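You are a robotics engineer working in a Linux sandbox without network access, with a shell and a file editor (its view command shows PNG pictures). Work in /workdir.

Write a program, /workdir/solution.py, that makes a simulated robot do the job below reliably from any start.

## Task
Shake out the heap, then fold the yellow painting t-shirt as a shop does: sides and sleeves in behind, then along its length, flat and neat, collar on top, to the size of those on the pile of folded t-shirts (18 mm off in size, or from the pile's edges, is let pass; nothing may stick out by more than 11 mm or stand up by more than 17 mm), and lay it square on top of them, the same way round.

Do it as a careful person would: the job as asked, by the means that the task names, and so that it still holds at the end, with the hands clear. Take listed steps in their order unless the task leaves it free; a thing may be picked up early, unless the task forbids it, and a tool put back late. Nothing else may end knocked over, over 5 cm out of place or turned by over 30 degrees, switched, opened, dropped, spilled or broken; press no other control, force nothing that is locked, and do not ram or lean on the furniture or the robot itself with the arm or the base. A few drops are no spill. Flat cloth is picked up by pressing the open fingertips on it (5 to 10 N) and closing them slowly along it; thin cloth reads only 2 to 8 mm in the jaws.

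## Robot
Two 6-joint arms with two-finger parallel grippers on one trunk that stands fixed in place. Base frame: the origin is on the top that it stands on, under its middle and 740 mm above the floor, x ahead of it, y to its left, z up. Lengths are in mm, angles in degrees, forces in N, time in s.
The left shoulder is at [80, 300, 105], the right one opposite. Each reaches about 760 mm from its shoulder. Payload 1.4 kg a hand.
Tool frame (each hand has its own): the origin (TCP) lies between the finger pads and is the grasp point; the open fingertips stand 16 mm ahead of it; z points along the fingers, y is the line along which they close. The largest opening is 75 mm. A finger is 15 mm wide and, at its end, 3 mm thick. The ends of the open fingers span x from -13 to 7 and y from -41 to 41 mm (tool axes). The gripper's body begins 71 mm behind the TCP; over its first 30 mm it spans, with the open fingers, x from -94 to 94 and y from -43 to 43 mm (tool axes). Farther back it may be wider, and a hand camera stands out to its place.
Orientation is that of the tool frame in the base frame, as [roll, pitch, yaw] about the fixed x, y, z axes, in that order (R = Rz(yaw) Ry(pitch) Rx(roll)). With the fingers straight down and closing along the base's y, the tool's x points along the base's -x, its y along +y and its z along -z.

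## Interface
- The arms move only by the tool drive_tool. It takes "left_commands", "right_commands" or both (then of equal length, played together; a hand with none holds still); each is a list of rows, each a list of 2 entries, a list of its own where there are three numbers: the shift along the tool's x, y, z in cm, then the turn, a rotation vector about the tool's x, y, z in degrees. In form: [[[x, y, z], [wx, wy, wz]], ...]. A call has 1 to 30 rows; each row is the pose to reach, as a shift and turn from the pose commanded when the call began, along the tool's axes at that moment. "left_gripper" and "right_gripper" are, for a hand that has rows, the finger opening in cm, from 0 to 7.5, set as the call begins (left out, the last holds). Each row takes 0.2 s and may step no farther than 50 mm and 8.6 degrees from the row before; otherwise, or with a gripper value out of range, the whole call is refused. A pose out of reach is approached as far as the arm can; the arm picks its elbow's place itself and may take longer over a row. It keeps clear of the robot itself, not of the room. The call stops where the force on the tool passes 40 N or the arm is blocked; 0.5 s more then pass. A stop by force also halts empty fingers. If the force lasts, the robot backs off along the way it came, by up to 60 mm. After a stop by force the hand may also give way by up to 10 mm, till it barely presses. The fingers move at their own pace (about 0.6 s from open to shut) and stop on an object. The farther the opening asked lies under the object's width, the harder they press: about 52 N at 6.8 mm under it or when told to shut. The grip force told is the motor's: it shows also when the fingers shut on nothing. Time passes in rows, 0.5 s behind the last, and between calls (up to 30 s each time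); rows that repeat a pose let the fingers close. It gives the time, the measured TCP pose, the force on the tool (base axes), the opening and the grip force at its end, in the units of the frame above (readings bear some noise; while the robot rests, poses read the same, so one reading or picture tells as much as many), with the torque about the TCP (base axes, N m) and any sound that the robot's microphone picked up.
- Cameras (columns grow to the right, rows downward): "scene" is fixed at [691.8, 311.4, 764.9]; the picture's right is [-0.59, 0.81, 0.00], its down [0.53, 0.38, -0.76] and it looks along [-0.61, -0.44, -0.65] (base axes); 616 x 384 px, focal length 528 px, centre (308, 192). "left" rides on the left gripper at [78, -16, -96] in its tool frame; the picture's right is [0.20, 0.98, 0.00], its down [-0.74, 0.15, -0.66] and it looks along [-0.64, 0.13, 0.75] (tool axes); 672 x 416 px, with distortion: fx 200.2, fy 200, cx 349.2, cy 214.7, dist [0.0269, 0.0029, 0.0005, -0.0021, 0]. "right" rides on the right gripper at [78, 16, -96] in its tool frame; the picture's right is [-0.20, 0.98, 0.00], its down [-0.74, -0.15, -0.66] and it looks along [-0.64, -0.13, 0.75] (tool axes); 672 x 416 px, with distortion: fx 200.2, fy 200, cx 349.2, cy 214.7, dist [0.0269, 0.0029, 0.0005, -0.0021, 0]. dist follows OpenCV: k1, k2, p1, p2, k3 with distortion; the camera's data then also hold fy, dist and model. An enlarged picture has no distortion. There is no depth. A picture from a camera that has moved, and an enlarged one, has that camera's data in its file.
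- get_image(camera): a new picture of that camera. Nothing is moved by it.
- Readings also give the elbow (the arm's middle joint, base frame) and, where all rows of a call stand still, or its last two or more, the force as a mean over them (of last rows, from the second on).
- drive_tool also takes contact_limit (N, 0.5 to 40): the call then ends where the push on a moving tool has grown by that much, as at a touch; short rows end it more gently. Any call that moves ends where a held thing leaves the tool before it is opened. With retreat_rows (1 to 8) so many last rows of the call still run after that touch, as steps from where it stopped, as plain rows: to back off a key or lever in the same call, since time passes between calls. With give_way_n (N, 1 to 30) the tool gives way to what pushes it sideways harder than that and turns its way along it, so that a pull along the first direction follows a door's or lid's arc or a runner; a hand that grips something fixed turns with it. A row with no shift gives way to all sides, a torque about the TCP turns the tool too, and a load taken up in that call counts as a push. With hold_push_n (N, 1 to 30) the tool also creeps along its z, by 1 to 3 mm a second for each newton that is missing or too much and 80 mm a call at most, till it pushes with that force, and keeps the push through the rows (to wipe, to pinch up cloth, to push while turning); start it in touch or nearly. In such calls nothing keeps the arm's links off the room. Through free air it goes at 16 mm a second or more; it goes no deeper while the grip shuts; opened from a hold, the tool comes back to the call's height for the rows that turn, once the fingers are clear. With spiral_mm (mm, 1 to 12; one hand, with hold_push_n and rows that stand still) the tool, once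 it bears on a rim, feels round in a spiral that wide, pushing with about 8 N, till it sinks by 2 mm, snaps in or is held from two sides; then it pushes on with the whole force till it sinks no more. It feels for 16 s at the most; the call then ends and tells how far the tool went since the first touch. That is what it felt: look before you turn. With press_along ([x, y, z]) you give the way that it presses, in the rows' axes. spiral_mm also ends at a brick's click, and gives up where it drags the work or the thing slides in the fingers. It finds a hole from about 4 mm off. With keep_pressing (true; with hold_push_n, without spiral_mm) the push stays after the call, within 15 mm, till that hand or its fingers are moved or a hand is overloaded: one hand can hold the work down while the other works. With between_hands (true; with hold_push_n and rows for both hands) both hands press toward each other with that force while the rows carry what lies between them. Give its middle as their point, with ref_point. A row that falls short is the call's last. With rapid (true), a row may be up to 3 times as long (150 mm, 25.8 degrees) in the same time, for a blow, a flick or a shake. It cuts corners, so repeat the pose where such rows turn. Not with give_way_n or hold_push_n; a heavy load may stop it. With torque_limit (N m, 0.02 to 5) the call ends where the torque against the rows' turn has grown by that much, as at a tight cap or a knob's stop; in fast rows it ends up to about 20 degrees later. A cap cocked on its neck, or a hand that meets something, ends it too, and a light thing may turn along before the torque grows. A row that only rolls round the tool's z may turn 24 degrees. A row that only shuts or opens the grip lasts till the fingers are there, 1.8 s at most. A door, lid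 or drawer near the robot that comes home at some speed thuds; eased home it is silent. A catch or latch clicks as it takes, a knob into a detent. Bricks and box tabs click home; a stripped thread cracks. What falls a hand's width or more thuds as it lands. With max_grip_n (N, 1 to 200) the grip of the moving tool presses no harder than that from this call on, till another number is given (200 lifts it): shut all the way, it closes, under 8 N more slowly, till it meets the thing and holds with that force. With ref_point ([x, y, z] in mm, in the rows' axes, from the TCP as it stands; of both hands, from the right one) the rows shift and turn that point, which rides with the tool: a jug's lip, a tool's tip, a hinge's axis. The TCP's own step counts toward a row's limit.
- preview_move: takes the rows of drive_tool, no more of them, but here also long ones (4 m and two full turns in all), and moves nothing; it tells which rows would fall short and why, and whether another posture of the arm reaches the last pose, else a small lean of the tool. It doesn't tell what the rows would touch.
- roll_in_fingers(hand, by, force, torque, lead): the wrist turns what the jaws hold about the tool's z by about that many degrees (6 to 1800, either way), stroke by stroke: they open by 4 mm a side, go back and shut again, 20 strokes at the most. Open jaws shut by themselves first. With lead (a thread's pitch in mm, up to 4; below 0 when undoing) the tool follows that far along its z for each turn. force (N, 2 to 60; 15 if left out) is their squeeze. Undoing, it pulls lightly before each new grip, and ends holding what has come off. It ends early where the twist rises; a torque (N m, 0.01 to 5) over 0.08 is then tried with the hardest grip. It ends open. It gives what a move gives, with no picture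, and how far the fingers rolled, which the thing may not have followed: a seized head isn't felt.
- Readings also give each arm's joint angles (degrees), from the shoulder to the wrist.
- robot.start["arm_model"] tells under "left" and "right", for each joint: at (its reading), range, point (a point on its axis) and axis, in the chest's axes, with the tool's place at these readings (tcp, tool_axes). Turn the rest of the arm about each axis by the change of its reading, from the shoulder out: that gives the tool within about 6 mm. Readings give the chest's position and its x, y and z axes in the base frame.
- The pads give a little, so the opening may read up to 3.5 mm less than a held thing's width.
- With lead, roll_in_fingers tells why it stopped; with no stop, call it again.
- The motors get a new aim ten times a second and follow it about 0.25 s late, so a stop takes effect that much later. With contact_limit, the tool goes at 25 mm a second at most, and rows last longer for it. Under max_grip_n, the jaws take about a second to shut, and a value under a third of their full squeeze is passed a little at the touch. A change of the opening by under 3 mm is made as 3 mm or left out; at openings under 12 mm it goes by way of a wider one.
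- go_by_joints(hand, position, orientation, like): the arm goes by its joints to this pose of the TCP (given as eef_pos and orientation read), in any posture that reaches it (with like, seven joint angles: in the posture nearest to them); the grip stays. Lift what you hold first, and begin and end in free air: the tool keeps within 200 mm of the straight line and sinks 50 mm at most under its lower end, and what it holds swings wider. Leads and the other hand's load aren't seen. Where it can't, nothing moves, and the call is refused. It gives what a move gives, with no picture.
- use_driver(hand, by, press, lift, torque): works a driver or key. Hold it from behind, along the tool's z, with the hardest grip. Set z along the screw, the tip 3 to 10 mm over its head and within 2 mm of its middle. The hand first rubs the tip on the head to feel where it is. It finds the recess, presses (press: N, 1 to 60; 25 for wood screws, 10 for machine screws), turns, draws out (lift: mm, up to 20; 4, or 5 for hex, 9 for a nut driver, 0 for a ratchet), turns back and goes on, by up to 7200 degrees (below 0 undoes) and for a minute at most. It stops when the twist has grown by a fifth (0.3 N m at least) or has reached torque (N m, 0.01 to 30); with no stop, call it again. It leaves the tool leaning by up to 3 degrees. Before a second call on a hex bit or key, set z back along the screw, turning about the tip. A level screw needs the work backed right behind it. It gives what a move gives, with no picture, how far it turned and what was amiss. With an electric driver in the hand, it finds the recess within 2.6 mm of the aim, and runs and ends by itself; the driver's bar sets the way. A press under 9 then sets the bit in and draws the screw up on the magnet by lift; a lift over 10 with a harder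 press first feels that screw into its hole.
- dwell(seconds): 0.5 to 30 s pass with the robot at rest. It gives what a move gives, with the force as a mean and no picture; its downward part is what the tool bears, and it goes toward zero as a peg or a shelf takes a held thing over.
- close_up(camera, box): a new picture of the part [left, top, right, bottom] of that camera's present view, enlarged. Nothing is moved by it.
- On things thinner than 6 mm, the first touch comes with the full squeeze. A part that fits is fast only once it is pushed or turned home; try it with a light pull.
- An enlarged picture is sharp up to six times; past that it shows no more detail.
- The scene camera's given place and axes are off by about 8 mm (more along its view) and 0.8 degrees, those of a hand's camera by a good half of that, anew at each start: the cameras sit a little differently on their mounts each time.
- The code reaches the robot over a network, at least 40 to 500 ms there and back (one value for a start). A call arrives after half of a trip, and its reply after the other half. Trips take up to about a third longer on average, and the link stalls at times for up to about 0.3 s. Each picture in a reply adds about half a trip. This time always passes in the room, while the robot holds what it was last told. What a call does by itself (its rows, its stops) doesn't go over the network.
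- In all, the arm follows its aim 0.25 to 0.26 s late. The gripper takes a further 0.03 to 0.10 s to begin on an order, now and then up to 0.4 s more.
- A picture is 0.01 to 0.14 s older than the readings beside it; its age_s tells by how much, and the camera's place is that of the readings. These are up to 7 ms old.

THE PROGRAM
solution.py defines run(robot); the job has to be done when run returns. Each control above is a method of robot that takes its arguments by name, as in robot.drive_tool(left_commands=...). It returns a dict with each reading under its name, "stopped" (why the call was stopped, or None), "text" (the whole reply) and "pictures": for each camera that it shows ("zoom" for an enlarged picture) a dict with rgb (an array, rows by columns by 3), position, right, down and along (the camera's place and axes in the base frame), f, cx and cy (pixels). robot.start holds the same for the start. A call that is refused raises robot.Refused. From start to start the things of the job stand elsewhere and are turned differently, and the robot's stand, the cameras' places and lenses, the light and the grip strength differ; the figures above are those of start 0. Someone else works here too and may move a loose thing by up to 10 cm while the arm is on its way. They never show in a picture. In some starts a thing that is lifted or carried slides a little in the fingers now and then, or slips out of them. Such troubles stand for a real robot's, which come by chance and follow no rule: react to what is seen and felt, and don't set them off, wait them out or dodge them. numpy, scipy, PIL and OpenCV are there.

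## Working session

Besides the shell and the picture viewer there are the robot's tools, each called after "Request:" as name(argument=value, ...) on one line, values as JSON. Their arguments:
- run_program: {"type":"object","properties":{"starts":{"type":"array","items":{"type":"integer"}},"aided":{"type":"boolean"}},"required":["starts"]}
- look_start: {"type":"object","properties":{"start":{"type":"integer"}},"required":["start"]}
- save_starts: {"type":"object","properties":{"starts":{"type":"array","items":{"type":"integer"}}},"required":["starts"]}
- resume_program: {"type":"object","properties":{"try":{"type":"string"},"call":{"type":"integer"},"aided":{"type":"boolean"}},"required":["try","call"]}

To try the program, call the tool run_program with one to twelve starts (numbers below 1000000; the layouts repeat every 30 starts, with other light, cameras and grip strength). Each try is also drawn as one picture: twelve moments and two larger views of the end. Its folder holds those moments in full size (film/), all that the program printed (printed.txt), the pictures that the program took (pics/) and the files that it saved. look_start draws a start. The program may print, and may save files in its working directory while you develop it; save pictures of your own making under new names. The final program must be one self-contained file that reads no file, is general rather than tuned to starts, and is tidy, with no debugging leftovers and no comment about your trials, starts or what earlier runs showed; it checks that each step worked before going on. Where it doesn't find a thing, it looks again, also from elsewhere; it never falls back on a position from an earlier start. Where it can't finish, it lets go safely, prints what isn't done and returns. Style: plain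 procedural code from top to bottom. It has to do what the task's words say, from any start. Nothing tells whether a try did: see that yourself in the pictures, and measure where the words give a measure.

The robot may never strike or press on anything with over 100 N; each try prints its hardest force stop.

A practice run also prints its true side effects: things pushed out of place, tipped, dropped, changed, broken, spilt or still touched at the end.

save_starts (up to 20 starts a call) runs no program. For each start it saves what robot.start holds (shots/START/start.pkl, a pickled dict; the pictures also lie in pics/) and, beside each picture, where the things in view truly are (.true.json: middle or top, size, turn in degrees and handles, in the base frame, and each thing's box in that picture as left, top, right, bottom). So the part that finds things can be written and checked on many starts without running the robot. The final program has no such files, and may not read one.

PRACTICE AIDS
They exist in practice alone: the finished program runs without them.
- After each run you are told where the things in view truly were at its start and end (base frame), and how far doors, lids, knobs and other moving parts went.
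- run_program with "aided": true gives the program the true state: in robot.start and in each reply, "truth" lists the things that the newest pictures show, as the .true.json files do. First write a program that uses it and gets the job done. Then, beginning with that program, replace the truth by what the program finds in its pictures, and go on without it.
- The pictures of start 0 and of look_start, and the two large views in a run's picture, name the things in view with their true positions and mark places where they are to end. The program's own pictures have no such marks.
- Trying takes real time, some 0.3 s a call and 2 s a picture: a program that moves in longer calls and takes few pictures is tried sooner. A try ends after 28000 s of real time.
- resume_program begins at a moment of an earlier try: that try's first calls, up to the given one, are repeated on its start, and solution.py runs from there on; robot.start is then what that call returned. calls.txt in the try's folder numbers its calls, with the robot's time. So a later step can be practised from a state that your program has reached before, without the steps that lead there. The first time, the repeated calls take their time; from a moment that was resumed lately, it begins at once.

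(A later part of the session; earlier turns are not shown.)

```bash
cd /workdir; sed -n 860,1290p solution.py
```

```text
def mask_points(mask):
    return from_cell(np.argwhere(mask)[:, ::-1])


def area(mask):
    return mask.sum() * CELL ** 2


def in_frame(points, frame):
    """Places as (across, along) from a frame's origin; a frame begins with its origin and its two axes."""
    return np.moveaxis((points[..., :2] - frame[0]) @ frame[1].T, -1, 0)


def axes_along(angle):
    return np.array([way(angle + 90), way(angle)])


def paint_area(rgb, mask):
    """How much of the blue and green paint on the shirt's front is in view, in square millimetres."""
    inner = cv2.erode(mask.astype(np.uint8), disc(8)) > 0
    r, g, b = np.moveaxis(rgb + 3.0, -1, 0)
    return np.sum(inner & (g / r > np.median((g / r)[mask]) + 0.16)) * CELL ** 2


def shirt_frame(mask, a, b):
    """The middle of the hem, the axes across and along the body, and the body's half width."""
    edge, origin = even(outline(mask)), (a + b) / 2
    axes = np.array([way(heading(a - b)), way(heading(b - a) + 90)])
    for _ in range(3):
        u, v = axes @ (edge - origin).T
        sides = [(s * u > 60) & (v > 45) & (v < 230) for s in (1, -1)]
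        if min(side.sum() for side in sides) < 15:
            return None
        lines = np.array([np.polyfit(v[side], u[side], 1) for side in sides])
        slope, offset = lines.mean(0)
        origin = origin + offset * axes[0] + np.median(v[(np.abs(u - offset) < 80) & (v < 120)]) * axes[1]
        axes = axes_along(heading(axes[1] + slope * axes[0]))
    return origin, axes, np.polyval(lines[0] - lines[1], 140) / 2


def fit_box(mask):
    """The middle of a roughly square-cornered outline, its axes across and along, and its half sizes."""
    edge = even(outline(mask), 2)
    centre, _, angle = cv2.minAreaRect(edge.astype(np.float32))
    centre, angle = np.array(centre), (angle + 45) % 90 - 45
    for _ in range(3):
        axes = axes_along(angle)
        u, v = in_frame(edge, (centre, axes))
        between_ends = np.abs(v) < 0.35 * np.ptp(v)
        (slope, left), (other_slope, right) = (np.polyfit(v[k], u[k], 1) for k in (between_ends & (s * u > 0.25 * np.ptp(u)) for s in (1, -1)))
        near, far = np.percentile(v[np.abs(u) < 0.35 * np.ptp(u)], [10, 85])
        centre = centre + np.array([left + right, near + far]) / 2 @ axes
        angle += np.degrees(slope + other_slope) / 2
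    return centre, axes_along(angle), np.array([left - right, far - near]) / 2 + CELL / 2


def side_at(u, v, side, at, reach=6):
    """How far out the outline lies on one side (1 left, -1 right) about that place along the shirt."""
    return (side * u[np.abs(v - at) < reach]).max(initial=0)


# Half of the flat shirt, across and along from the middle of its hem, and its hem corners, cuffs and shoulders.
HALF = np.array([(0, 0), (172, 0), (172, 285), (222, 272), (268, 362), (176, 462), (58, 486), (0, 470)], np.float32)
MARKS = np.array([(172, 0), (-172, 0), (255, 335), (-255, 335), (176, 455), (-176, 455)], float)
# How near a hold by two of these marks (or by any other place, last) comes to a flat shirt.
WORTH = np.array([[0.0, 1.0, 0.5, 0.3, 0.5, 0.3, 0.15],
                  [1.0, 0.0, 0.3, 0.5, 0.3, 0.5, 0.15],
                  [0.5, 0.3, 0.0, 0.7, 0.0, 0.6, 0.2],
                  [0.3, 0.5, 0.7, 0.0, 0.6, 0.0, 0.2],
                  [0.5, 0.3, 0.0, 0.6, 0.0, 0.5, 0.15],
                  [0.3, 0.5, 0.6, 0.0, 0.5, 0.0, 0.15],
                  [0.15, 0.15, 0.2, 0.2, 0.15, 0.15, 0.05]])


def pattern(step, least, most):
    """Places on the flat shirt that lie between least and most from its edge."""
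    shape = np.vstack([HALF, HALF[-2:0:-1] * np.float32([-1, 1])])
    grid = np.stack(np.meshgrid(np.arange(-270.0, 271, step), np.arange(0.0, 490, step)), -1).reshape(-1, 2)
    return grid[[least <= cv2.pointPolygonTest(shape, tuple(p), True) < most for p in grid]]


def hung(points, a, b, span, depth):
    """Where places of the flat shirt come to lie, along and below the line of two grips, when it hangs by a and b."""
    e, length = unit(b - a), np.linalg.norm(b - a)
    along, below = (points - a) @ e, (points - a) @ [-e[1], e[0]]
    beyond = along - np.clip(along, 0, length)
    return np.c_[(along - beyond) * span / length + 0.4 * beyond, depth * np.sqrt(below ** 2 + 0.7 * beyond ** 2)]


def creases(rgb, mask):
    inner = cv2.erode(mask.astype(np.uint8), disc(4))
    return np.minimum(cv2.morphologyEx(np.log(rgb[..., 0] + np.float32(10)), cv2.MORPH_BLACKHAT, disc(3)), 0.3) * inner, inner.astype(np.float32)


def guess_marks(rgb, mask, corners, held):
    """Fits the hanging pattern to a shirt that was laid down from two grips: the likely places of its marks, with weights."""
    start, span = held["left"], np.linalg.norm(held["right"] - held["left"])
    e = unit(held["right"] - start)
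    axes = np.array([e, np.sign((mask_points(mask).mean(0) - start) @ [e[1], -e[0]]) * np.array([e[1], -e[0]])])
    grid = np.float32(to_cell(start + np.stack(np.meshgrid(np.arange(-120, 720, 10), np.arange(-10, 550, 10)), -1) @ axes))
    seen = cv2.remap(mask.astype(np.uint8), grid, None, cv2.INTER_NEAREST)
    seen[0] = 0
    dark, inner = (cv2.GaussianBlur(im, (0, 0), 5) for im in creases(rgb, mask))
    rough = cv2.remap(dark / (inner + 0.05), grid, None, cv2.INTER_LINEAR)
    rough = (rough - rough[seen > 0].mean()) / rough[seen > 0].std() * seen

    def draw(points):
        im = np.zeros(seen.shape, np.uint8)
        im[tuple(np.clip(np.int32(np.round((points + [120, 10]) / 10)), 0, [83, 55]).T[::-1])] = 1
        return cv2.morphologyEx(im, cv2.MORPH_CLOSE, np.ones((3, 3), np.uint8)) > 0

    def distance(im):
        return np.minimum(cv2.distanceTransform(np.uint8(im == 0), cv2.DIST_L2, 3), 6)
    cloth, spots, outside = pattern(10, 2, 999), pattern(27, 4, 40), distance(seen)
    sleeve = np.abs(cloth[:, 0]) > 176
    costs, places = [], []
    for a in spots[spots[:, 0] >= 0]:
        for b in spots[np.abs(np.linalg.norm(spots - a, axis=1) - span) < 62]:
            for depth in (0.7, 0.8, 0.9):
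                points, marks = hung(cloth, a, b, span, depth), start + hung(MARKS, a, b, span, depth) @ axes
                body, upper = draw(points[~sleeve]), draw(points[sleeve | (cloth[:, 1] > 330)])
                costs.append(2.5 * outside[body & ~upper].sum() + (outside - 1.2 * rough)[upper].sum() + 1.35 * distance(body | upper)[seen > 0].sum()
                             + 1.9 * np.minimum(np.linalg.norm(marks[:2, None] - corners, axis=2).min(1), 70).sum()
                             + 0.4 * abs(np.linalg.norm(b - a) - span) + 870 * depth)
                places.append(marks)
    if not costs:
        return np.zeros((0, 6, 2)), np.zeros(0)
    best = np.argsort(costs)[:150]
    weights = np.exp((min(costs) - np.array(costs)[best]) / 100)
    return np.array(places)[best], weights / weights.sum()


def bend_between(edge, a, b):
    """How far the shorter stretch of the outline between two of its places strays from a straight line."""
    i, j = (np.argmin(np.linalg.norm(edge - p, axis=1)) for p in (a, b))
    stretch = min(np.split(np.roll(edge, -i, 0), [(j - i) % len(edge)]), key=len)
    return np.ptp(np.vstack([stretch, a, b]) @ way(heading(b - a) + 90))


def promising_pairs(rgb, mask, held, repeat):
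    """Pairs of the outline's corners, the best to lift by first: (corner, corner, chance that they are the hem's).

    The pair that was held last counts only by the share repeat."""
    edge = even(outline(mask))
    corners = edge[corner_indices(edge, 9, 35)]
    hull = cv2.approxPolyDP(cv2.convexHull(edge.astype(np.float32)), 12, True)[:, 0]
    corners = np.array(list(corners) + [p for p in hull if not any(np.linalg.norm(p - c) < 40 for c in corners)], float)
    gaps = np.linalg.norm(corners[:, None] - corners, axis=2)
    worth, hem = 0.2 * gaps / 500, 0 * gaps
    if len(held) == 2:
        places, weights = guess_marks(rgb, mask, corners, held)
        away = np.linalg.norm(places[:, None] - corners[:, None], axis=3)
        near = np.exp(-(away / 75) ** 2 - (away - away.min(1, keepdims=True)) / 25)
        share = np.concatenate([near, np.full(near.shape[:2] + (1,), 0.12)], 2)
        share /= share.sum(2, keepdims=True)
        worth = 0.3 * worth + np.einsum("k,kia,ab,kjb->ij", weights, share, WORTH, share, optimize=True)
        hem = np.einsum("k,ki,kj->ij", weights, share[..., 0], share[..., 1])
        hem = hem + hem.T
    again = np.array([any(np.linalg.norm(c - p) < 70 for p in held.values()) for c in corners])
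    bulk = np.sum(np.linalg.norm(mask_points(mask) - corners[:, None], axis=2) < 50, 1) * CELL ** 2
    sharp = np.clip(1.5 - bulk / 3500, 0.4, 1)
    worth = (worth - hem) * np.outer(sharp, sharp)
    pairs = []
    for i, j in zip(*np.nonzero(np.triu(gaps > 215))):
        a, b, both_again = corners[i], corners[j], again[i] and again[j]
        straight = abs(gaps[i, j] - 330) < 50 and like_hem(mask, a, b)
        odds = (hem[i, j] + 0.03) ** 1.26 * np.exp(6.1 + 2.3 * straight + 1.3 * both_again - max(gaps[i, j] - 350, 0) / 9
                                                   - min(bend_between(edge, a, b), 100) / 28 - max(bulk[i], bulk[j]) / 740)
        chance = odds / (1 + odds)
        pairs.append(((worth[i, j] * (1 - chance) + chance) * (repeat if both_again else 1), a, b, chance))
    return [pair[1:] for pair in sorted(pairs, key=lambda pair: -pair[0])]


# ---------------------------------------------------------------- shaking out

def shake_by_one(mask, attempt):
    """Shakes the shirt out by a place that stands far out from its middle and was not held last; tells whether it got hold."""
    edge = outline(mask)
    score = np.linalg.norm(edge - mask_points(mask).mean(0), axis=1)
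    for held in S["held"].values():
        score -= 1000 * (np.linalg.norm(edge - held, axis=1) < 80)
    for k in np.argsort(-score)[::5]:
        p, jaw = grip_at(mask, edge[k], 24 + 12 * (attempt % 4))
        for h in (HANDS if p[1] > -40 else HANDS[::-1]):
            R = jaws_along(h, p, jaw)
            if can_pinch(h, p, R) is not None:
                stand_aside(other(h))
                if not pinch({h: (p, R)}, width=46):
                    let_go([h])
                    return False
                hang_out(h)
                return True
    return False


def corner_toward(mask, p, direction, reach):
    """Of the outline near p, the place that stands out farthest in that direction."""
    edge = even(outline(mask))
    return edge[np.argmax(edge @ unit(direction) - 10 * np.maximum(np.linalg.norm(edge - p, axis=1) - reach, 0))]


def grips_on(mask, a, b, hem_chance, either=True):
    """Grips at two corners, the first for the left hand unless either hand may take it."""
    orders = [(a, b)] if not either else [(a, b), (b, a)] if a[1] > b[1] else [(b, a), (a, b)]
    for left, right in orders:
        grips = (hem_chance > 0.3 and hem_grips(mask, left, right)) or two_grips(mask, left, right)
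        if grips:
            return grips
    return None


def shift_for(mask, a, b, either):
    """The shortest slide after which the hands can take two corners together: (hand, where to press, shift)."""
    inner, y = mask_points(cv2.erode(mask.astype(np.uint8), disc(12))), mask_points(mask)[:, 1]
    shifts = sorted((np.array([dx, dy]) for dx in (0, -35, -70) for dy in (0, -45, 45, -90, 90, -135, 135, -180, 180)),
                    key=lambda shift: np.linalg.norm(shift * [3, 1]))
    for shift in shifts[1:] if len(inner) else []:
        if (shift[1] > 0 and y.max() + shift[1] > S["pile_edge"] - 15) or (shift[1] < 0 and y.min() + shift[1] < -420):
            continue
        if two_grips(mask, a, b, shift) or (either and two_grips(mask, b, a, shift)):
            shift = shift + 20 * unit(shift)
            for p in inner[np.argsort(np.linalg.norm(inner - (a + b) / 2 - 150 * unit(shift), axis=1))[:3000:150]]:
                h = "left" if p[1] + shift[1] / 2 > 0 else "right"
                if all(can_pinch(h, q, jaws_along(h, p + shift, 0)) is not None for q in (p, p + shift)):
                    return h, p, shift
    return None


def take_pair(mask, a, b, hem_chance, either=True):
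    """Grips at two corners, if need be after sliding the shirt to where the hands have room; gives its outline as well."""
    for attempt in range(3):
        grips = grips_on(mask, a, b, hem_chance, either)
        plan = not grips and attempt < 2 and shift_for(mask, a, b, either)
        if not plan:
            return mask, grips
        h, p, shift = plan
        stand_aside(other(h))
        slide(h, p, shift)
        S["held"] = {hand: place + shift for hand, place in S["held"].items()}
        middle = (a + b) / 2
        outward = unit(middle - mask_points(mask).mean(0))
        mask = look()[1]
        a, b = (corner_toward(mask, c + shift, outward + unit(c - middle), 60) for c in (a, b))


def lies_from_hem(mask, frame):
    """Tells whether the shirt lies drawn out from its hem, as wide as its body and with straight sides."""
    u, v = in_frame(even(outline(mask), 2), frame)
    widths = [side_at(u, v, 1, at) + side_at(u, v, -1, at) for at in (60, 120, 180)]
    return 145 < frame[2] < 182 and v.max() > 340 and np.ptp(widths) < 56


def flaw_of(rgb, mask, frame):
    """How far the shirt is from lying flat with both sleeves out; under 1 it is fit to be folded."""
    u, v = in_frame(cells(), frame)
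    halves = [np.ptp(u[mask & (np.abs(v - at) < 5)]) / 2 for at in (60, 120, 180, 220)]
    sleeves = [(s * u[mask & (v > 230)]).max() - frame[2] for s in (1, -1)]
    short = min(458, 572 - frame[0][0]) - v[mask].max()
    dark, inner = creases(rgb, mask)
    rough = 100 * np.mean(dark[(inner > 0) & (np.abs(u) < 140) & (v > 40) & (v < 400)] > 0.07)
    flaws = [(174 - min(halves)) / 12, (max(halves[:3]) - 176) / 10, 1.1 * (min(sleeves) < 22), 9 * (max(sleeves) < 15), short / 13, rough / 1.1, abs(heading(frame[1][1])) / 10]
    return max(flaws)


def cuffs(mask, frame):
    edge = even(outline(mask))
    u, v = in_frame(edge, frame)
    return [edge[np.argmax(side * u + 0.35 * v - 1000 * ((v < 250) | (edge[:, 0] > 535)))] for side in (1, -1)]


def flatten(laid):
    """Shakes the shirt out until it lies flat on its front, its hem toward the robot; gives its outline and frame."""
    tries, fumbles, last_flaw = 0, 0, 0
    while time_used() < 1:
        for poses in (OVERVIEW, CLOSE, LEFTWARD):
            rgb, mask = look(poses)
            if area(mask) > 5000:
                break
        else:
            return None
        grips, hem_chance, by = None, 0, "corners"
        frame = shirt_frame(mask, S["held"]["left"], S["held"]["right"]) if laid == "in" else None
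        if frame and lies_from_hem(mask, frame):
            tries = 0
            if paint_area(rgb, mask) > 120:
                # Hung by one side and then by the hem, it comes to lie on its other face.
                corner, by = corner_toward(mask, S["held"]["left"], frame[1][0] - frame[1][1], 60), "side"
                places = [frame[0] + [frame[2] + 10, at] @ frame[1] for at in (340, 370, 300, 260)]
                for place in places:
                    grips = grips or two_grips(mask, corner, place)
                if not grips:
                    mask, grips = take_pair(mask, corner, places[0], 0, False)
            else:
                flaw = flaw_of(rgb, mask, frame)
                if flaw < 1 + 0.15 * min(S["polished"], 4):
                    return mask, frame
                S["polished"] += 1
                twisted = flaw >= 9 and last_flaw >= 9
                if not twisted and S["polished"] % 5:
                    (mask, grips), by = take_pair(mask, *cuffs(mask, frame), 0), "top"
                last_flaw = 0 if twisted else flaw
        elif laid == "side":
            far, hem_chance = S["held"]["left"], 1
            mask, grips = take_pair(mask, corner_toward(mask, far - [290, 0], [-1, 0.8], 110), corner_toward(mask, far, [1, 1], 60), 1, False)
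        elif laid == "top":
            points, hem_chance = mask_points(mask), 0.6
            mask, grips = take_pair(mask, *[corner_toward(mask, points.mean(0), [-1, 0.7 * s], 400) for s in (1, -1)], hem_chance)
        elif laid != "heap" and area(mask) > 30000:
            for n, (a, b, hem_chance) in enumerate(promising_pairs(rgb, mask, S["held"], 0.6 if tries < 4 else 0.2)[:12]):
                if n == 0 and tries > (9 if hem_chance > 0.3 else 6):
                    break
                if n == 0 and len(S["held"]) == 2:
                    mask, grips = take_pair(mask, a, b, hem_chance)
                else:
                    grips = grips_on(mask, a, b, hem_chance)
                if grips:
                    break
        tries += 1
        if not grips:
            fumbles = 0 if shake_by_one(mask, fumbles) else fumbles + 1
            laid, tries = "heap" if fumbles else "one", 0
            continue
        result = spread_out(grips, hem_chance, by)
        if result != "missed":
            laid = by if result == "out" else result
    return None


# ---------------------------------------------------------------- folding

HEM_X = 62  # with its hem here, the shirt lies clear of both the robot's post and the table's edge
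FOLDED = np.array([105, 120])  # half the size that a shirt of this pattern folds to
RED_SHRINKS, YELLOW_GROWS = 5, 2  # how blur and shade shift the edges of the two colours in the pictures of the pile


def turn_over(h, p, jaw, shift):
    """Pinches the cloth's edge at p and turns it over in an arc that ends shift farther on."""
    yaw = hand_yaw(h, p + shift / 2, jaw)
    start = upright(h, p, yaw)
    if not pinch({h: (p, start)}, width=34):
        let_go([h])
        return False
    onward, radius = unit(shift), np.linalg.norm(shift) / 2
    end = easy_lean(h, np.r_[p + shift, 16], yaw, -25 * onward)
    arc = [{h: (np.r_[p + shift * (1 - np.cos(a)) / 2, 16 * a / np.pi + 0.75 * radius * np.sin(a)], between((p, start), (p, end), a / np.pi)[1])}
           for a in np.linspace(0, np.pi, 9)[1:]]
    arrived = move(*arc, step=25, swing=7)
    if not arrived:
        let_go([h])
        return True
    still([h], 1, grip=24)
    move({h: (np.r_[p + shift + 28 * onward, 22], end)}, {h: (np.r_[p + shift + 40 * onward, 90], end)}, step=35)
    return True


def flip_in(h, frame, out, at, fold, rise=0):
    """Turns the edge that lies at (out, at) inward over a fold that far from the shirt's middle."""
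    origin, (across, along) = frame[:2]
    outward = across if h == "left" else -across
    stand_aside(other(h))
    for bite in (6, 13, 20):
        if turn_over(h, origin + (out - bite) * outward + at * along, heading(across), 2 * (fold - out + bite) * outward + rise * along):
            return True
    return False


def centre_line(mask, frame):
    """The frame from the hem along the middle of the waist, the cuffs and the collar, and the length up to the collar's points."""
    edge = even(outline(mask), 2)
    u, v = in_frame(edge, frame)
    hem, middle = np.median(v[(np.abs(u) < 60) & (v < 200)]), 0
    for _ in range(2):
        collar = [np.argmax(v - 1000 * (np.abs(u - middle - s * 58) > 42)) for s in (1, -1)]
        middle = u[collar].mean()
    at = [hem + 80, hem + 220, hem + 350, v[collar].mean()]
    sides = np.array([[side_at(u, v, s, place, reach) for s in (1, -1)] for place, reach in zip(at, (6, 6, 80))])
    middles = np.r_[sides @ [0.5, -0.5] * (sides.sum(1) < [228, 290, 999]), middle]
    slope, offset = np.polyfit(at, middles, 1)
    return frame[0] + [offset + slope * hem, hem] @ frame[1], axes_along(heading(frame[1][1] + slope * frame[1][0])), at[-1] - hem


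def fold_body(mask, frame, half_width):
    """Turns in the body's sides and draws the shirt clear of the table's edge; gives the new outline and frame, and whether it went well."""
    u, v = in_frame(even(outline(mask), 2), frame)
    for h, s in zip(HANDS, (1, -1)):
        out = side_at(u, v, s, 45)
        flip_in(h, frame, out, 45, half_width - 4 + 0.4 * (170 - out))
    origin, axes = frame[:2]
    h = "right" if origin[1] > -20 else "left"
    stand_aside(other(h))
    slide(h, origin + 70 * axes[1], (HEM_X - origin[0]) * axes[1])
    for attempt in range(2):
        mask = look(z=8)[1]
        frame = centre_line(mask, frame)
        u, v = in_frame(even(outline(mask), 2), frame)
        out = {h: (side_at(u, v, s, 65, 65), s) for h, s in zip(HANDS, (1, -1))}
        sprung = [h for h in HANDS if out[h][0] > half_width + 14]
        if frame[2] < 445 - 3 * S["polished"] or (sprung and attempt):
            return mask, frame, False
        if not sprung:
            return mask, frame, True
        for h in sprung:
            at = np.clip(v[np.argmax(out[h][1] * u - 1000 * (v > 110))], 35, 90)
            flip_in(h, frame, side_at(u, v, out[h][1], at), at, half_width - 8)


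def fold_sleeves(mask, frame, half_width):
    """Turns in both sleeves, the second so as to make up the width; gives the new outline."""
    fold = half_width
    for h, s in zip(HANDS, (1, -1)):
        for attempt in range(2):
            edge = even(outline(mask), 2)
            u, v = in_frame(edge, frame)
            k = np.argmax(np.where((v > 250) & (v < 430) & (edge[:, 0] < 532), s * u + 0.2 * (v - 330), -999))
            if s * u[k] < 150:
                break
            flip_in(h, frame, s * u[k], v[k], fold + 4, np.clip(360 - v[k], 12, 25))
            mask = look(OVERVIEW if h == "left" else CLOSE, 13)[1]
        u, v = in_frame(even(outline(mask), 2), frame)
        reached = [side_at(u, v, s, at) for at in range(240, 421, 30)]
        fold = np.clip(2 * half_width - np.mean(reached), half_width - 7, half_width + 7)
    return mask


def standing_out(mask, box):
    """How far the outline stands out over the box's sides and over its ends."""
    return np.abs(in_frame(outline(mask), box)).max(1) - box[2]


def upper_box(mask, frame):
```

```bash
cd /workdir; sed -n 1290,1724p solution.py
```

```text
def upper_box(mask, frame):
    """The box round that half of the narrowed shirt which comes to lie on top."""
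    return fit_box(mask & (in_frame(cells(), frame)[1] > 205))


def shoulder_grips(mask, box):
    centre, axes, half = box
    u, v = in_frame(even(outline(mask), 2), box)
    at = min(half[1] - 45, 525 - centre[0])
    grips = {h: (centre + [s * (side_at(u, v, s, at) - 8), at] @ axes, heading(axes[0])) for h, s in zip(HANDS, (1, -1))}
    return grips if hand_turns(grips) else None


def fold_length(mask, box, wanted):
    """Takes the narrowed shirt by its shoulders, draws it up and away, and lays the collar end back over the hem."""
    centre, (across, along), half = box
    u, v = in_frame(even(outline(mask), 2), box)
    hem = np.median(v[(np.abs(u) < 60) & (v < -150)])
    apart = np.clip(half[0] - 17, 78, 92)
    lower = hem + np.arange(30, 241, 30)
    slope, offset = np.polyfit(lower, [(side_at(u, v, 1, at) - side_at(u, v, -1, at)) / 2 for at in lower], 1)

    def hands(x, z, lean, run=(1, 0)):
        """Both hands on the shoulders, leaning apart so that they have room; run is the way that the cloth runs into them.

        Once the shoulders are lifted, the hands keep to the middle line of the half that stays on the table."""
        lifted = 1 - max(run[0], 0)
        start, (side, ahead) = centre + lifted * offset * across, axes_along(heading(along + lifted * slope * across))
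        middle = start + (x - start[0]) / ahead[0] * ahead
        return {h: (np.r_[middle + s * apart * side + s * skew * run[0] * ahead, z + s * skew * run[1]],
                    leaning(heading(ahead) - 90 * s, lean * ahead - 26 * s * side)) for h, s in zip(HANDS, (1, -1))}

    def shoulder(s):
        """Where along the shirt a pinch takes the turned-in sleeve along with the shoulder."""
        corner = np.argmax(s * u + 0.6 * v)
        return min(side_at(v, u, 1, s * apart, 5) - 12, v[corner] - 0.4 * max(s * u[corner] - apart, 0) - 3)
    for bite in (0, 8, 16):
        left, right = shoulder(1) - bite, shoulder(-1) - bite
        held, skew = (left + right) / 2, (left - right) / 2
        x = (centre + held * along)[0]
        if len(pinch({h: (p[:2], R) for h, (p, R) in hands(x, 0, 0).items()}, 2, 40)) == 2:
            break
        let_go(HANDS)
    else:
        return False
    top, reach, end = wanted - 7, 585, 285
    ok = move(hands(x + 3, 40, 8), hands(reach - 15, 130, 20, (0.5, 0.8)), hands(reach, top, 28, (0, 1)), step=28, hold=1)
    ok = ok and move(hands(end + top - 15, top, 28, (0, 1)), hands(end + 0.65 * top, 0.8 * top, 28, (-0.4, 0.9)),
                     hands(end + 0.3 * top, 0.45 * top, 28, (-0.9, 0.4)), hands(end + 9, 55, 28, (-1, 0)), hands(end - 6, 28, 28, (-1, 0)), step=28)
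    if not ok:
        let_go(HANDS)
        return False
    still(HANDS, 1, grip=24)
    move(hands(end - 34, 30, 25), hands(end - 38, 100, 15), step=35)
    return True


# ---------------------------------------------------------------- the pile

CORNERS = np.array([(1, 1), (-1, 1), (1, -1), (-1, -1)])


def photo_from(place, points, weights):
    """A picture from the left hand with its camera at that place, turned so as to see the points as well as it can."""
    pic = S["mount"]
    angles = np.stack(np.meshgrid(np.arange(-20, 61, 10), np.arange(114, 155, 8), np.arange(-130, -59, 10)), -1).reshape(-1, 3)
    R = Rot.from_euler("ZYZ", angles, degrees=True).as_matrix()
    q, margin = ik("left", place - R @ pic["position"], R)
    u, v = project(pic, (points - place) @ R + pic["position"])
    hidden = cv2.dilate(np.pad(pic["blocked"][1:-1, 1:-1], 1, constant_values=True).astype(np.uint8), disc(12))
    seen = hidden[np.clip(v, 0, 415).astype(int), np.clip(u, 0, 671).astype(int)] == 0
    score = (seen - np.hypot(u - pic["cx"], v - pic["cy"]) / 1500) @ weights / weights.sum() - 10 * (margin < 5) - 10 * (np.abs(q[:, 0] + 20) > 50)
    swing_to({"left": q[np.argmax(score)]}, grip=75, hold=2)
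    return photo("left")


def pile_photos(box):
    """Two pictures from right above opposite corners of the pile, so that each of its sides is seen edge-on."""
    centre, axes, half = box
    steps = np.stack(np.meshgrid(*[np.linspace(-1, 1, 7)] * 2), -1).reshape(-1, 2)
    points = np.c_[centre + (steps * (half + 20)) @ axes, np.full(len(steps), PILE_TOP)]
    places = [centre + s * (half - 5) @ axes for s in (-1, 1)]
    while base_distance("left", places[0]) < 195:
        places[0] = places[0] + 5 * axes[1]
    return [photo_from(np.r_[p, 400], points, 0.25 + ((s * steps).max(1) > 0.6)) for p, s in zip(places, (-1, 1))]


def footprint(pics, is_it, z):
    """The outline of a thing of one colour whose underside lies at that height."""
    yes, no = np.zeros(SHAPE, bool), np.zeros(SHAPE, bool)
    for pic in pics:
        rgb, free = plan_view(pic, z)
        own = fill(cv2.morphologyEx(np.uint8(is_it(rgb.astype(float)) & free), cv2.MORPH_CLOSE, disc(2)))
        yes, no = yes | own, no | (free & ~own)
    mask = fill(yes & ~no)
    if not mask.any():
        return mask
    hull = cv2.fillConvexPoly(np.zeros(SHAPE, np.uint8), cv2.convexHull(np.int32(np.argwhere(mask)[:, ::-1])), 1)
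    return fill((hull > 0) & ~no)


def corner_reach(mask, box):
    """How far the outline reaches, across and along, near each of the box's corners."""
    u, v = in_frame(even(outline(mask), 2), box)
    return np.array([(side_at(u, v, su, sv * (box[2][1] - 48), 14), side_at(v, u, sv, su * (box[2][0] - 45), 14)) for su, sv in CORNERS])


def find_pile():
    """Measures the top shirt of the pile, first where it was seen last, else all over the table's left half."""
    stand_aside("right")
    boxes = [S["pile"]] if "pile" in S else []
    boxes += [(np.array([340., y]), axes_along(0), np.array([110., 120])) for y in (400, 560, 250)]
    for attempt in range(8):
        if not boxes:
            break
        box = boxes.pop(0)
        pics = pile_photos(box)
        mask = footprint(pics, is_red, PILE_TOP - 12)
        if area(mask) < 8000:
            continue
        found = fit_box(mask)
        if np.linalg.norm(found[0] - box[0]) < 30 and abs(found[1][0] @ box[1][1]) < 0.14 and area(mask) > 35000:
            S.update(pile=found, pile_seen_from=box, pile_reach=corner_reach(mask, found) + RED_SHRINKS)
            S["off_pile"] = CELL * cv2.distanceTransform(np.uint8(~footprint(pics, is_pile, 18)), cv2.DIST_L2, 5)
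            S["half"] = (found[2] + RED_SHRINKS + 2 * FOLDED) / 3
            S["pile_edge"] = found[0][1] - found[2] @ np.abs(found[1][:, 1])
            return True
        boxes.insert(0, (found[0], found[1], box[2]))
    return False


# ---------------------------------------------------------------- laying it on the pile

GRIP_AT = -54  # the folded shirt is carried by its sides, this far along from its middle


def skew_of(h):
    """How far from square the hand comes at the shirt's side, so that over the pile the arms have room and reach."""
    angle = heading(S["pile"][1][1])
    return np.clip(25 - angle, 10, 35) if h == "left" else np.clip(6 - 1.2 * angle, -15, 30)


def edge_hold(h, p, outward, lean):
    """The hand with its jaws round an edge, leaning outward by lean, or as near to that as its arm can at p."""
    for s in np.linspace(0, 1, 21):
        if h == "left":
            back, tilt = way(heading(outward) + skew_of(h)), lean * (1 - s)
        else:
            back, tilt = way(heading(outward) + skew_of(h) - 40 * s), lean + min(1.5 * s, 1) * (86 - lean) * (base_distance(h, p) > 560)
        R = leaning(heading(back) + (90 if h == "right" else -90), -tilt * back)
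        q = ik(h, p - TIP * R[:, 2], R)[0]
        if ik(h, p - TIP * R[:, 2] - tool_shift(h, q), tool_error(h, q).T @ R)[1] > 8:
            break
    return R


def scoop(mask, box):
    """Slips one finger of each hand under a side of the folded shirt and shuts the jaws on all its layers."""
    centre, axes, _ = box
    u, v = in_frame(even(outline(mask), 2), box)
    floor, lean, width, depth = dict.fromkeys(HANDS, 9), 55, 42, 28

    def at(out, z, opening=width):
        stations = {}
        for h, s in zip(HANDS, (1, -1)):
            lower_tip = np.r_[centre + [s * (side_at(u, v, s, GRIP_AT, 15) + out), GRIP_AT] @ axes, z + floor[h]]
            R = edge_hold(h, lower_tip, s * axes[0], lean)
            stations[h] = (lower_tip + (opening / 2 + 2) * R[:, 1] * np.sign(R[2, 1]), R)
        return stations
    if not swing_to(at(14, 60), grip=width, hold=1):
        return False
    make_up_for_drift(HANDS)
    for heights in [(25, 9, 2, -3, -7)] + 3 * [(-3, -5, -7)]:
        step_through(*[at(14, z) for z in heights])
        above = {h: fingertips(h)[2] - at(14, 0)[h][0][2] for h in HANDS}
        floor = {h: floor[h] + above[h] for h in HANDS}
        if min(above.values()) > -3.5 and not S["last"]["stopped"]:
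            break
    for attempt in range(3 if max(floor.values()) < 16 else 0):
        if step_through(at(14, 4), *[at(out, 3) for out in np.linspace(6, -depth, 6)]):
            step_through(*[at(-depth, 1, opening) for opening in np.linspace(width, 12, 6)[1:]], grip=0, max_grip_n=45)
            if all(3.5 < S["last"][h + "_opening"] < 30 for h in HANDS):
                return True
            step_through(at(-depth, 5), grip=width)
            break
        # A fingertip that presses on the table sticks there, so that hand comes in higher.
        floor = {h: floor[h] + 2 * (h in str(S["last"]["stopped"])) for h in HANDS}
        step_through(at(14, 6))
    step_through(at(14, 6), at(14, 70), grip=width)
    return False


def carry(box):
    """Lifts the folded shirt over the pile and lays it down there, from its fold toward its collar."""
    centre, axes, _ = S["pile"]
    places = {h: in_frame(fingertips(h), box) for h in HANDS}

    def at(share, z, beyond, back=0):
        frame = axes_along(heading(box[1][1]) + share * (heading(axes[1]) - heading(box[1][1])))
        middle = box[0] + share * (centre - box[0])
        stations = {}
        for h, s, lean in zip(HANDS, (1, -1), (55, 55 + 13 * share)):
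            p = middle + (places[h] + [6 * s - share * (1 + slant * beyond), beyond]) @ frame + back * way(heading(s * frame[0]) + skew_of(h))
            R = edge_hold(h, np.r_[p, z], s * frame[0], lean)
            # The flatter a hand lies, the sooner its thick lower finger would rest on the pile.
            stations[h] = (np.r_[p, max(z, min(z, 68) + 1.1 * (np.degrees(np.arccos(min(-R[2, 2], 1))) - 67))], R)
        return stations
    # Where the right arm can't reach far enough beyond the pile's middle, the shirt comes in on a slant.
    far, slant = 131, 0.08
    while far > 80 and base_distance("right", at(1, 214, far)["right"][0]) > 763:
        far, slant = far - 3, min(slant + 0.03, 0.3)
    legs = [([at(0, 60, 0), at(0.05, 135, 10), at(0.2, 214, 30)], 28),
            ([at(share, 214, 30 + (far - 30) * share) for share in np.linspace(0.3, 1, 8)], 30),
            ([at(1, 192, far), at(1, 168, min(far, 95)), at(1, 130, 56), at(1, 95, 30), at(1, 70, 19), at(1, 58, 16)], 15),
            ([at(1, 57, 0)], 8)]
    for stations, step in legs:
        move(*stations, step=step)
        if not all(holds(h) for h in HANDS):
            return False
        make_up_for_drift(HANDS)
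    # The right hand holds the shirt in place while the left, which stands steeper, draws out.
    for h in HANDS:
        step_through(*[{h: at(1, z, 0)[h]} for z in (61, 65)], grip=26)
        move(*[{h: at(1, z, 0, back)[h]} for z, back in ((69, 13), (82, 40), (135, 55))], step=25)
    stand_aside("right")
    return True


def look_on_pile():
    """The outline of the shirt on the pile, by how much it reaches past the pile near each corner, and how far the pile was pushed."""
    pics = pile_photos(S["pile_seen_from"])
    mask = footprint(pics, is_yellow, PILE_TOP + 6)
    bare = footprint(pics, lambda rgb: is_yellow(rgb) | is_pile(rgb), 18) & ~footprint(pics, is_yellow, 18)
    pushed = max(np.sort(S["off_pile"] * bare, None)[-40] - 3, 0)
    errors = np.full((4, 2), -999) if pushed > 20 or area(mask) < 5000 else corner_reach(mask, S["pile"]) - YELLOW_GROWS - S["pile_reach"]
    return mask, errors, pushed


def needs_of(errors):
    """How far each corner has to go outward, across and along, for the shirt to lie in the middle of the pile."""
    return np.c_[errors[[1, 0, 3, 2], 0] - errors[:, 0], errors[[2, 3, 0, 1], 1] - errors[:, 1]] / 2


def draw_out(mask, errors):
    """Draws the shirt outward, across or along, by the corners that lie farthest inside the pile's edges."""
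    centre, axes, half = S["pile"]
    places, needs = in_frame(even(outline(mask), 2), S["pile"]), needs_of(errors)
    k = np.argmax(needs.max(0))
    for signs, need in zip(CORNERS, needs[:, k]):
        if need > 5:
            beside, outward = signs[1 - k] * (half[1 - k] - 42), signs[k] * axes[k]
            p = centre + beside * axes[1 - k] + (side_at(places[k], places[1 - k], signs[k], beside, 14) - 19) * outward
            R = jaws_along("left", p, heading(outward))
            if pinch({"left": (p, R)}, 4, 32):
                step_through(*[{"left": (np.r_[p + share * (need + 5) * outward, PILE_TOP + 10], R)} for share in (0, 0.35, 0.7, 1, 1)])
            let_go(["left"], 26)


def pat(box):
    """Presses the folded shirt down, row by row from its fold to its shoulders."""
    centre, axes, half = box
    places = [((-1) ** k * u, v) for k, v in enumerate(np.linspace(1, -0.8, 6)) for u in np.linspace(-1, 1, 3 + k % 2)]
    for k, p in enumerate(centre + (places * (half - [42, 24])) @ axes):
        R = jaws_along("left", p, heading(axes[0]))
        if k == 0:
            swing_to({"left": (np.r_[p, PILE_TOP + 85], R)}, grip=40)
        step_through(*[{"left": (np.r_[p, PILE_TOP + z], R)} for z in (58, 58, 28, 12, 5, 3, 3, 22, 58)])


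def side_photo():
    """An enlarged picture across the top of the pile, from the right hand lying level beside it."""
    centre, axes, half = S["pile"]
    p, R = np.r_[centre + [-35, -280], 98], leaning(168, 84 * way(78))
    swing_to({"right": (p + [0, 0, 100], R)}, grip=75)
    move({"right": (p, R)}, hold=2)
    whole = photo("right")
    u, v = project(whole, np.array([np.r_[corner, z] for corner in centre + (CORNERS * (half + 25)) @ axes for z in (0, 125)]))
    box = np.clip([u.min(), v.min(), u.max(), v.max()], 0, [672, 416] * 2).astype(int).tolist()
    pic = correct("right", prepare("right", S["robot"].close_up(camera="right", box=box)["pictures"]["zoom"]), False)
    move({"right": (p + [0, -40, 100], R)})
    stand_aside("right")
    return pic


def standing_up(pic):
    """How far a part of the shirt stands up over the rest, seen from the side; endless where a part hangs down the pile."""
    centre, axes, _ = S["pile"]
    along, z = np.meshgrid(np.arange(-170, 170), np.arange(150, -40, -1))
    rgb = cv2.remap(pic["rgb"], *project(pic, np.dstack([centre - 30 * axes[0] + along[..., None] * axes[1], z])), cv2.INTER_LINEAR).astype(float)
    r, g, b = np.moveaxis(cv2.blur(rgb, (3, 3)) + 3, -1, 0)
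    red, yellow = fill((g < 0.62 * r) & (b > 0.6 * g) & (r > 35)), is_yellow(rgb)
    if min(red.sum(), yellow.sum()) < 300:
        return 0
    # Seen so flatly, the cloth's top shines paler than its sides.
    cloth = yellow | ((b < 0.72 * g) & (g > 0.62 * r) & (g > 0.65 * np.median(g[yellow])))
    cloth = fill(cv2.morphologyEx(np.uint8(cloth), cv2.MORPH_OPEN, np.ones((11, 3), np.uint8)))
    top = np.where(cloth, z, -99).max(0)
    return np.inf if z[cloth].min() < np.percentile(z[red], 5) - 2 else top.max() - np.median(top[cloth.any(0)])


def misfit_on_pile():
    """Pats the shirt flat and gives how far it then is from lying square and neat on the pile; under 1 is fine."""
    mask, errors, pushed = look_on_pile()
    for attempt in range(3):
        if pushed > 6 or not 11 < np.abs(errors).max() < 48 or needs_of(errors).max() < 7.5:
            break
        draw_out(mask, errors)
        mask, errors, pushed = look_on_pile()
    if np.abs(errors).max() < 32:
        pat(fit_box(mask))
        mask, errors, pushed = look_on_pile()
    if np.abs(errors).max() >= 32:
        return np.inf
    box, up = fit_box(mask), standing_up(side_photo())
    edges = np.abs(np.sort([errors[::2, 0], errors[1::2, 0], errors[:2, 1], errors[2:, 1]]) @ [0.25, 0.75]).max() + 0.6 * pushed
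    size = 2 * np.abs(box[2] - YELLOW_GROWS - S["half"] - 1).max()
    out = standing_out(mask, box).max()
    print(f"On the pile: {edges:.0f} mm off its edges, {size:.0f} mm off in size, sticking out by {out:.0f} mm, standing up by {up:.0f} mm.")
    return max(edges / 20, np.abs(errors).max() / 28, size / 18, out / 13.5, up / 22)


def take_off():
    """Takes the shirt off the pile again by a shoulder and lays it out on the table."""
    stand_aside("right")
    inner = mask_points(cv2.erode(np.uint8(look_on_pile()[0]), disc(17)))
    if len(inner):
        p = inner[np.argmin(np.linalg.norm(inner - S["pile"][0] + S["pile"][2] @ S["pile"][1], axis=1))]
        R = jaws_along("left", p, 0)
        for z in (4, 0):
            if pinch({"left": (p, R)}, z):
                move({"left": (np.r_[p, 300], R)})
                hang_out("left")
                return
            let_go(["left"])


# ---------------------------------------------------------------- the job

def lay_anew(grips):
    """Shakes the folds out again by grips on the shirt's top, and tells how it then lies."""
    laid = spread_out(grips, 0, "top") if grips else "heap"
    return "top" if laid == "out" else laid


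def fold(mask, frame, leeway):
    """Folds the flat shirt; tells how it then lies, "folded" if all went well."""
    half = S["half"]
    mask, frame, ok = fold_body(mask, frame, half[0])
    if not ok:
        S["polished"] += 1
        return lay_anew(S["polished"] % 5 and take_pair(mask, *cuffs(mask, frame), 0)[1])
    mask = fold_sleeves(mask, frame, half[0])
    box = upper_box(mask, frame)
    if abs(2 * box[2][0] + 8 - 2 * half[0]) > 19 * leeway or standing_out(mask, box)[0] > 28 * leeway:
        return lay_anew(shoulder_grips(mask, box))
    return "folded" if fold_length(mask, box, 2 * half[1]) else "heap"


def flap_length(rgb, mask, box):
    """How far a dark line runs along the folded shirt's top near a side, as where a sleeve has slid out from under it."""
    dark = cv2.morphologyEx(np.log(rgb[..., :2] + np.float32(10)), cv2.MORPH_BLACKHAT, np.ones((1, 7), np.uint8)).min(-1)
    u, v = in_frame(cells(), box)
    line = (dark > 0.11) & (cv2.erode(np.uint8(mask), np.ones((1, 23), np.uint8)) > 0) & (np.abs(v) < 95)
    return max(CELL * (line & (s * u > 35)).any(1).sum() for s in (1, -1))


def lay_on_pile(leeway):
    """Checks the folded shirt and carries it onto the pile; tells whether it got there."""
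    if not find_pile():
        return False
    for attempt in range(3):
        rgb, mask = look(CLOSE, 15)
        box = fit_box(mask)
        S["held"] = dict(zip(HANDS, box[0] + (CORNERS[:2] * box[2]) @ box[1]))
        size = 2 * (box[2] - S["half"]) + [5, -3]
        if max(np.abs(size).max() / 19, standing_out(mask, box).max() / 15, flap_length(rgb, mask, box) / 58) > leeway:
            return False
        if scoop(mask, box):
            return carry(box)
    return False


def put_down():
    """Lays whatever the hands still hold out on the table and lets go."""
    settle(HANDS)
    holding = [h for h in HANDS if holds(h) and S["last"][h + "_finger_force"] > 5]
    if holding:
        let_go([other(holding[0])])
        hang_out(holding[0])
    else:
        let_go(HANDS)


def fold_onto_pile():
    """Shakes out, folds and lays the shirt, anew where a step went wrong; tells what is left undone."""
    laid = "heap"
    while time_used() < 1:
        try:
            flat = flatten(laid)
            if not flat:
                return "the t-shirt was not found or would not lie flat, so it is not folded and not on the pile"
            leeway = 1 + 0.35 * time_used()
            laid = fold(*flat, leeway)
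            if laid != "folded":
                continue
            laid, S["held"], S["polished"] = "heap", {}, 0
            if not lay_on_pile(leeway):
                put_down()
                continue
            # While there is time to begin anew, only a shirt that lies well within the limits is left.
            if misfit_on_pile() < min(0.62 + 0.45 * time_used(), 1):
                return None
            if time_used() > 0.87:
                return "the t-shirt lies on the pile, but not as neat and square as asked"
            print("That is not neat enough; the t-shirt is taken off and folded anew.")
            take_off()
            laid = "one"
        except (S["robot"].Refused, ValueError, TypeError, LookupError, cv2.error) as trouble:
            print(f"A step failed ({trouble}); the t-shirt is put down and taken up anew.")
            put_down()
            laid = "heap"
    return "the t-shirt is not folded and not on the pile"


def run(robot):
    begin(robot)
    try:
        set_up_cameras()
        undone = fold_onto_pile() if find_pile() else "the pile of folded t-shirts was not found, so the t-shirt is not folded"
        swing_to(OVERVIEW, grip=75)
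    except robot.Refused as refusal:
        settle(HANDS)
        still(HANDS, 3, grip=75)
        undone = f"a move was refused ({refusal}), so the t-shirt may not lie folded on the pile"
    print(f"Not done: {undone}." if undone else "Done: the t-shirt lies folded on the pile.")
```

```bash
cd /workdir; cat /tmp/sub.py; cat tools/dry.py | head -60; grep -n "Half of the flat shirt" -B3 tools/lib*.py; nproc
```

```text
def sub(p,pairs):
    s=open(p).read()
    for a,b in pairs:
        assert s.count(a)==1,(p,a,s.count(a))
        s=s.replace(a,b)
    open(p,'w').write(s)
"""dry run of the whole job with recorded or drawn pictures"""
import sys,os,pickle,numpy as np,cv2,glob
sys.path.insert(0,'/workdir/tools');import fake
n=sys.argv[1];os.makedirs(f'/tmp/f_start{n}',exist_ok=True);os.chdir(f'/tmp/f_start{n}');os.system('rm -f *')
M=fake.load();F=fake.Fake(M,int(n)%30);M.S['dry']=1
def L(f):
    d=pickle.load(open('/workdir/runs/'+f+'.pkl','rb'));return (d[3],None) if 'st_' in f else (d[0],d[2])
G=lambda p:[f.split('runs/')[1][:-4] for f in sorted(glob.glob('/workdir/runs/'+p))]
seq=(sys.argv[2:] and sum([G(a) for a in sys.argv[2:]],[]) or [])+G('021_start29/0[1-6]*.pkl')+['021_start29/06_body','021_start29/06_body','021_start29/07_st_sides','021_start29/09_st_length']
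state=dict(k=0);c,ang=pickle.load(open('/tmp/piles.pkl','rb'))[int(n)%30]
p0,R0=np.array(F.start['left_eef_pos']),M.Rot.from_euler('xyz',F.start['left_orientation'],degrees=True).as_matrix()
def photo(h):
    q=M.joints(h)
    for Q in (M.OVERVIEW,M.CLOSE):
        if np.abs(q-Q[h]).max()<5 and np.abs(M.joints('right')-Q['right']).max()<5:
            k=state['k'];state['k']+=h=='right';pics,held=L(seq[min(k,len(seq)-1)])
            if held: M.S['held']=held
            if h=='left': M.log('## picture',seq[min(k,len(seq)-1)])
            return pics[h=='right']
    pic=M.prepare(h,F.start['pictures'][h]);p,R=M.pose(h)
    pic=dict(pic,position=p+R@R0.T@(pic['position']-p0),axes=R@R0.T@pic['axes'],rgb=np.full((416,672,3),150,np.uint8))
    if h=='left':
        yellow=M.S.get('dragged')
        t=np.linspace(-1,1,20);e=np.vstack([np.c_[t,0*t+1],np.c_[0*t+1,-t],np.c_[-t,0*t-1],np.c_[0*t-1,t]])*([107.5,122] if not yellow else [114,117])
        u,v=M.project(pic,np.c_[c+e@[M.way(ang+90),M.way(ang)],np.full(80,57 if yellow else 32)])
        cv2.fillPoly(pic['rgb'],[np.int32(np.round(np.c_[u,v]))],(220,170,60) if yellow else (190,70,60))
    return pic
M.photo=photo
d=M.carry
def drag(*a): r=d(*a);M.S['dragged']=1;return r
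M.carry=drag
so=M.spread_out
def spread(g,*a):
    r=so(g,*a);k=seq[min(state['k'],len(seq)-1)].split('_')[-1];return k if k in('in','out') else 'out' if k=='side' else r
M.spread_out=spread
M.run(F);print(n,'clock',F.r['clock'],c,ang)
tools/lib5.py-1-
tools/lib5.py-2-
tools/lib5.py:3:# Half of the flat shirt, across and along from the middle of its hem, and its hem corners, cuffs and shoulders.
2
```

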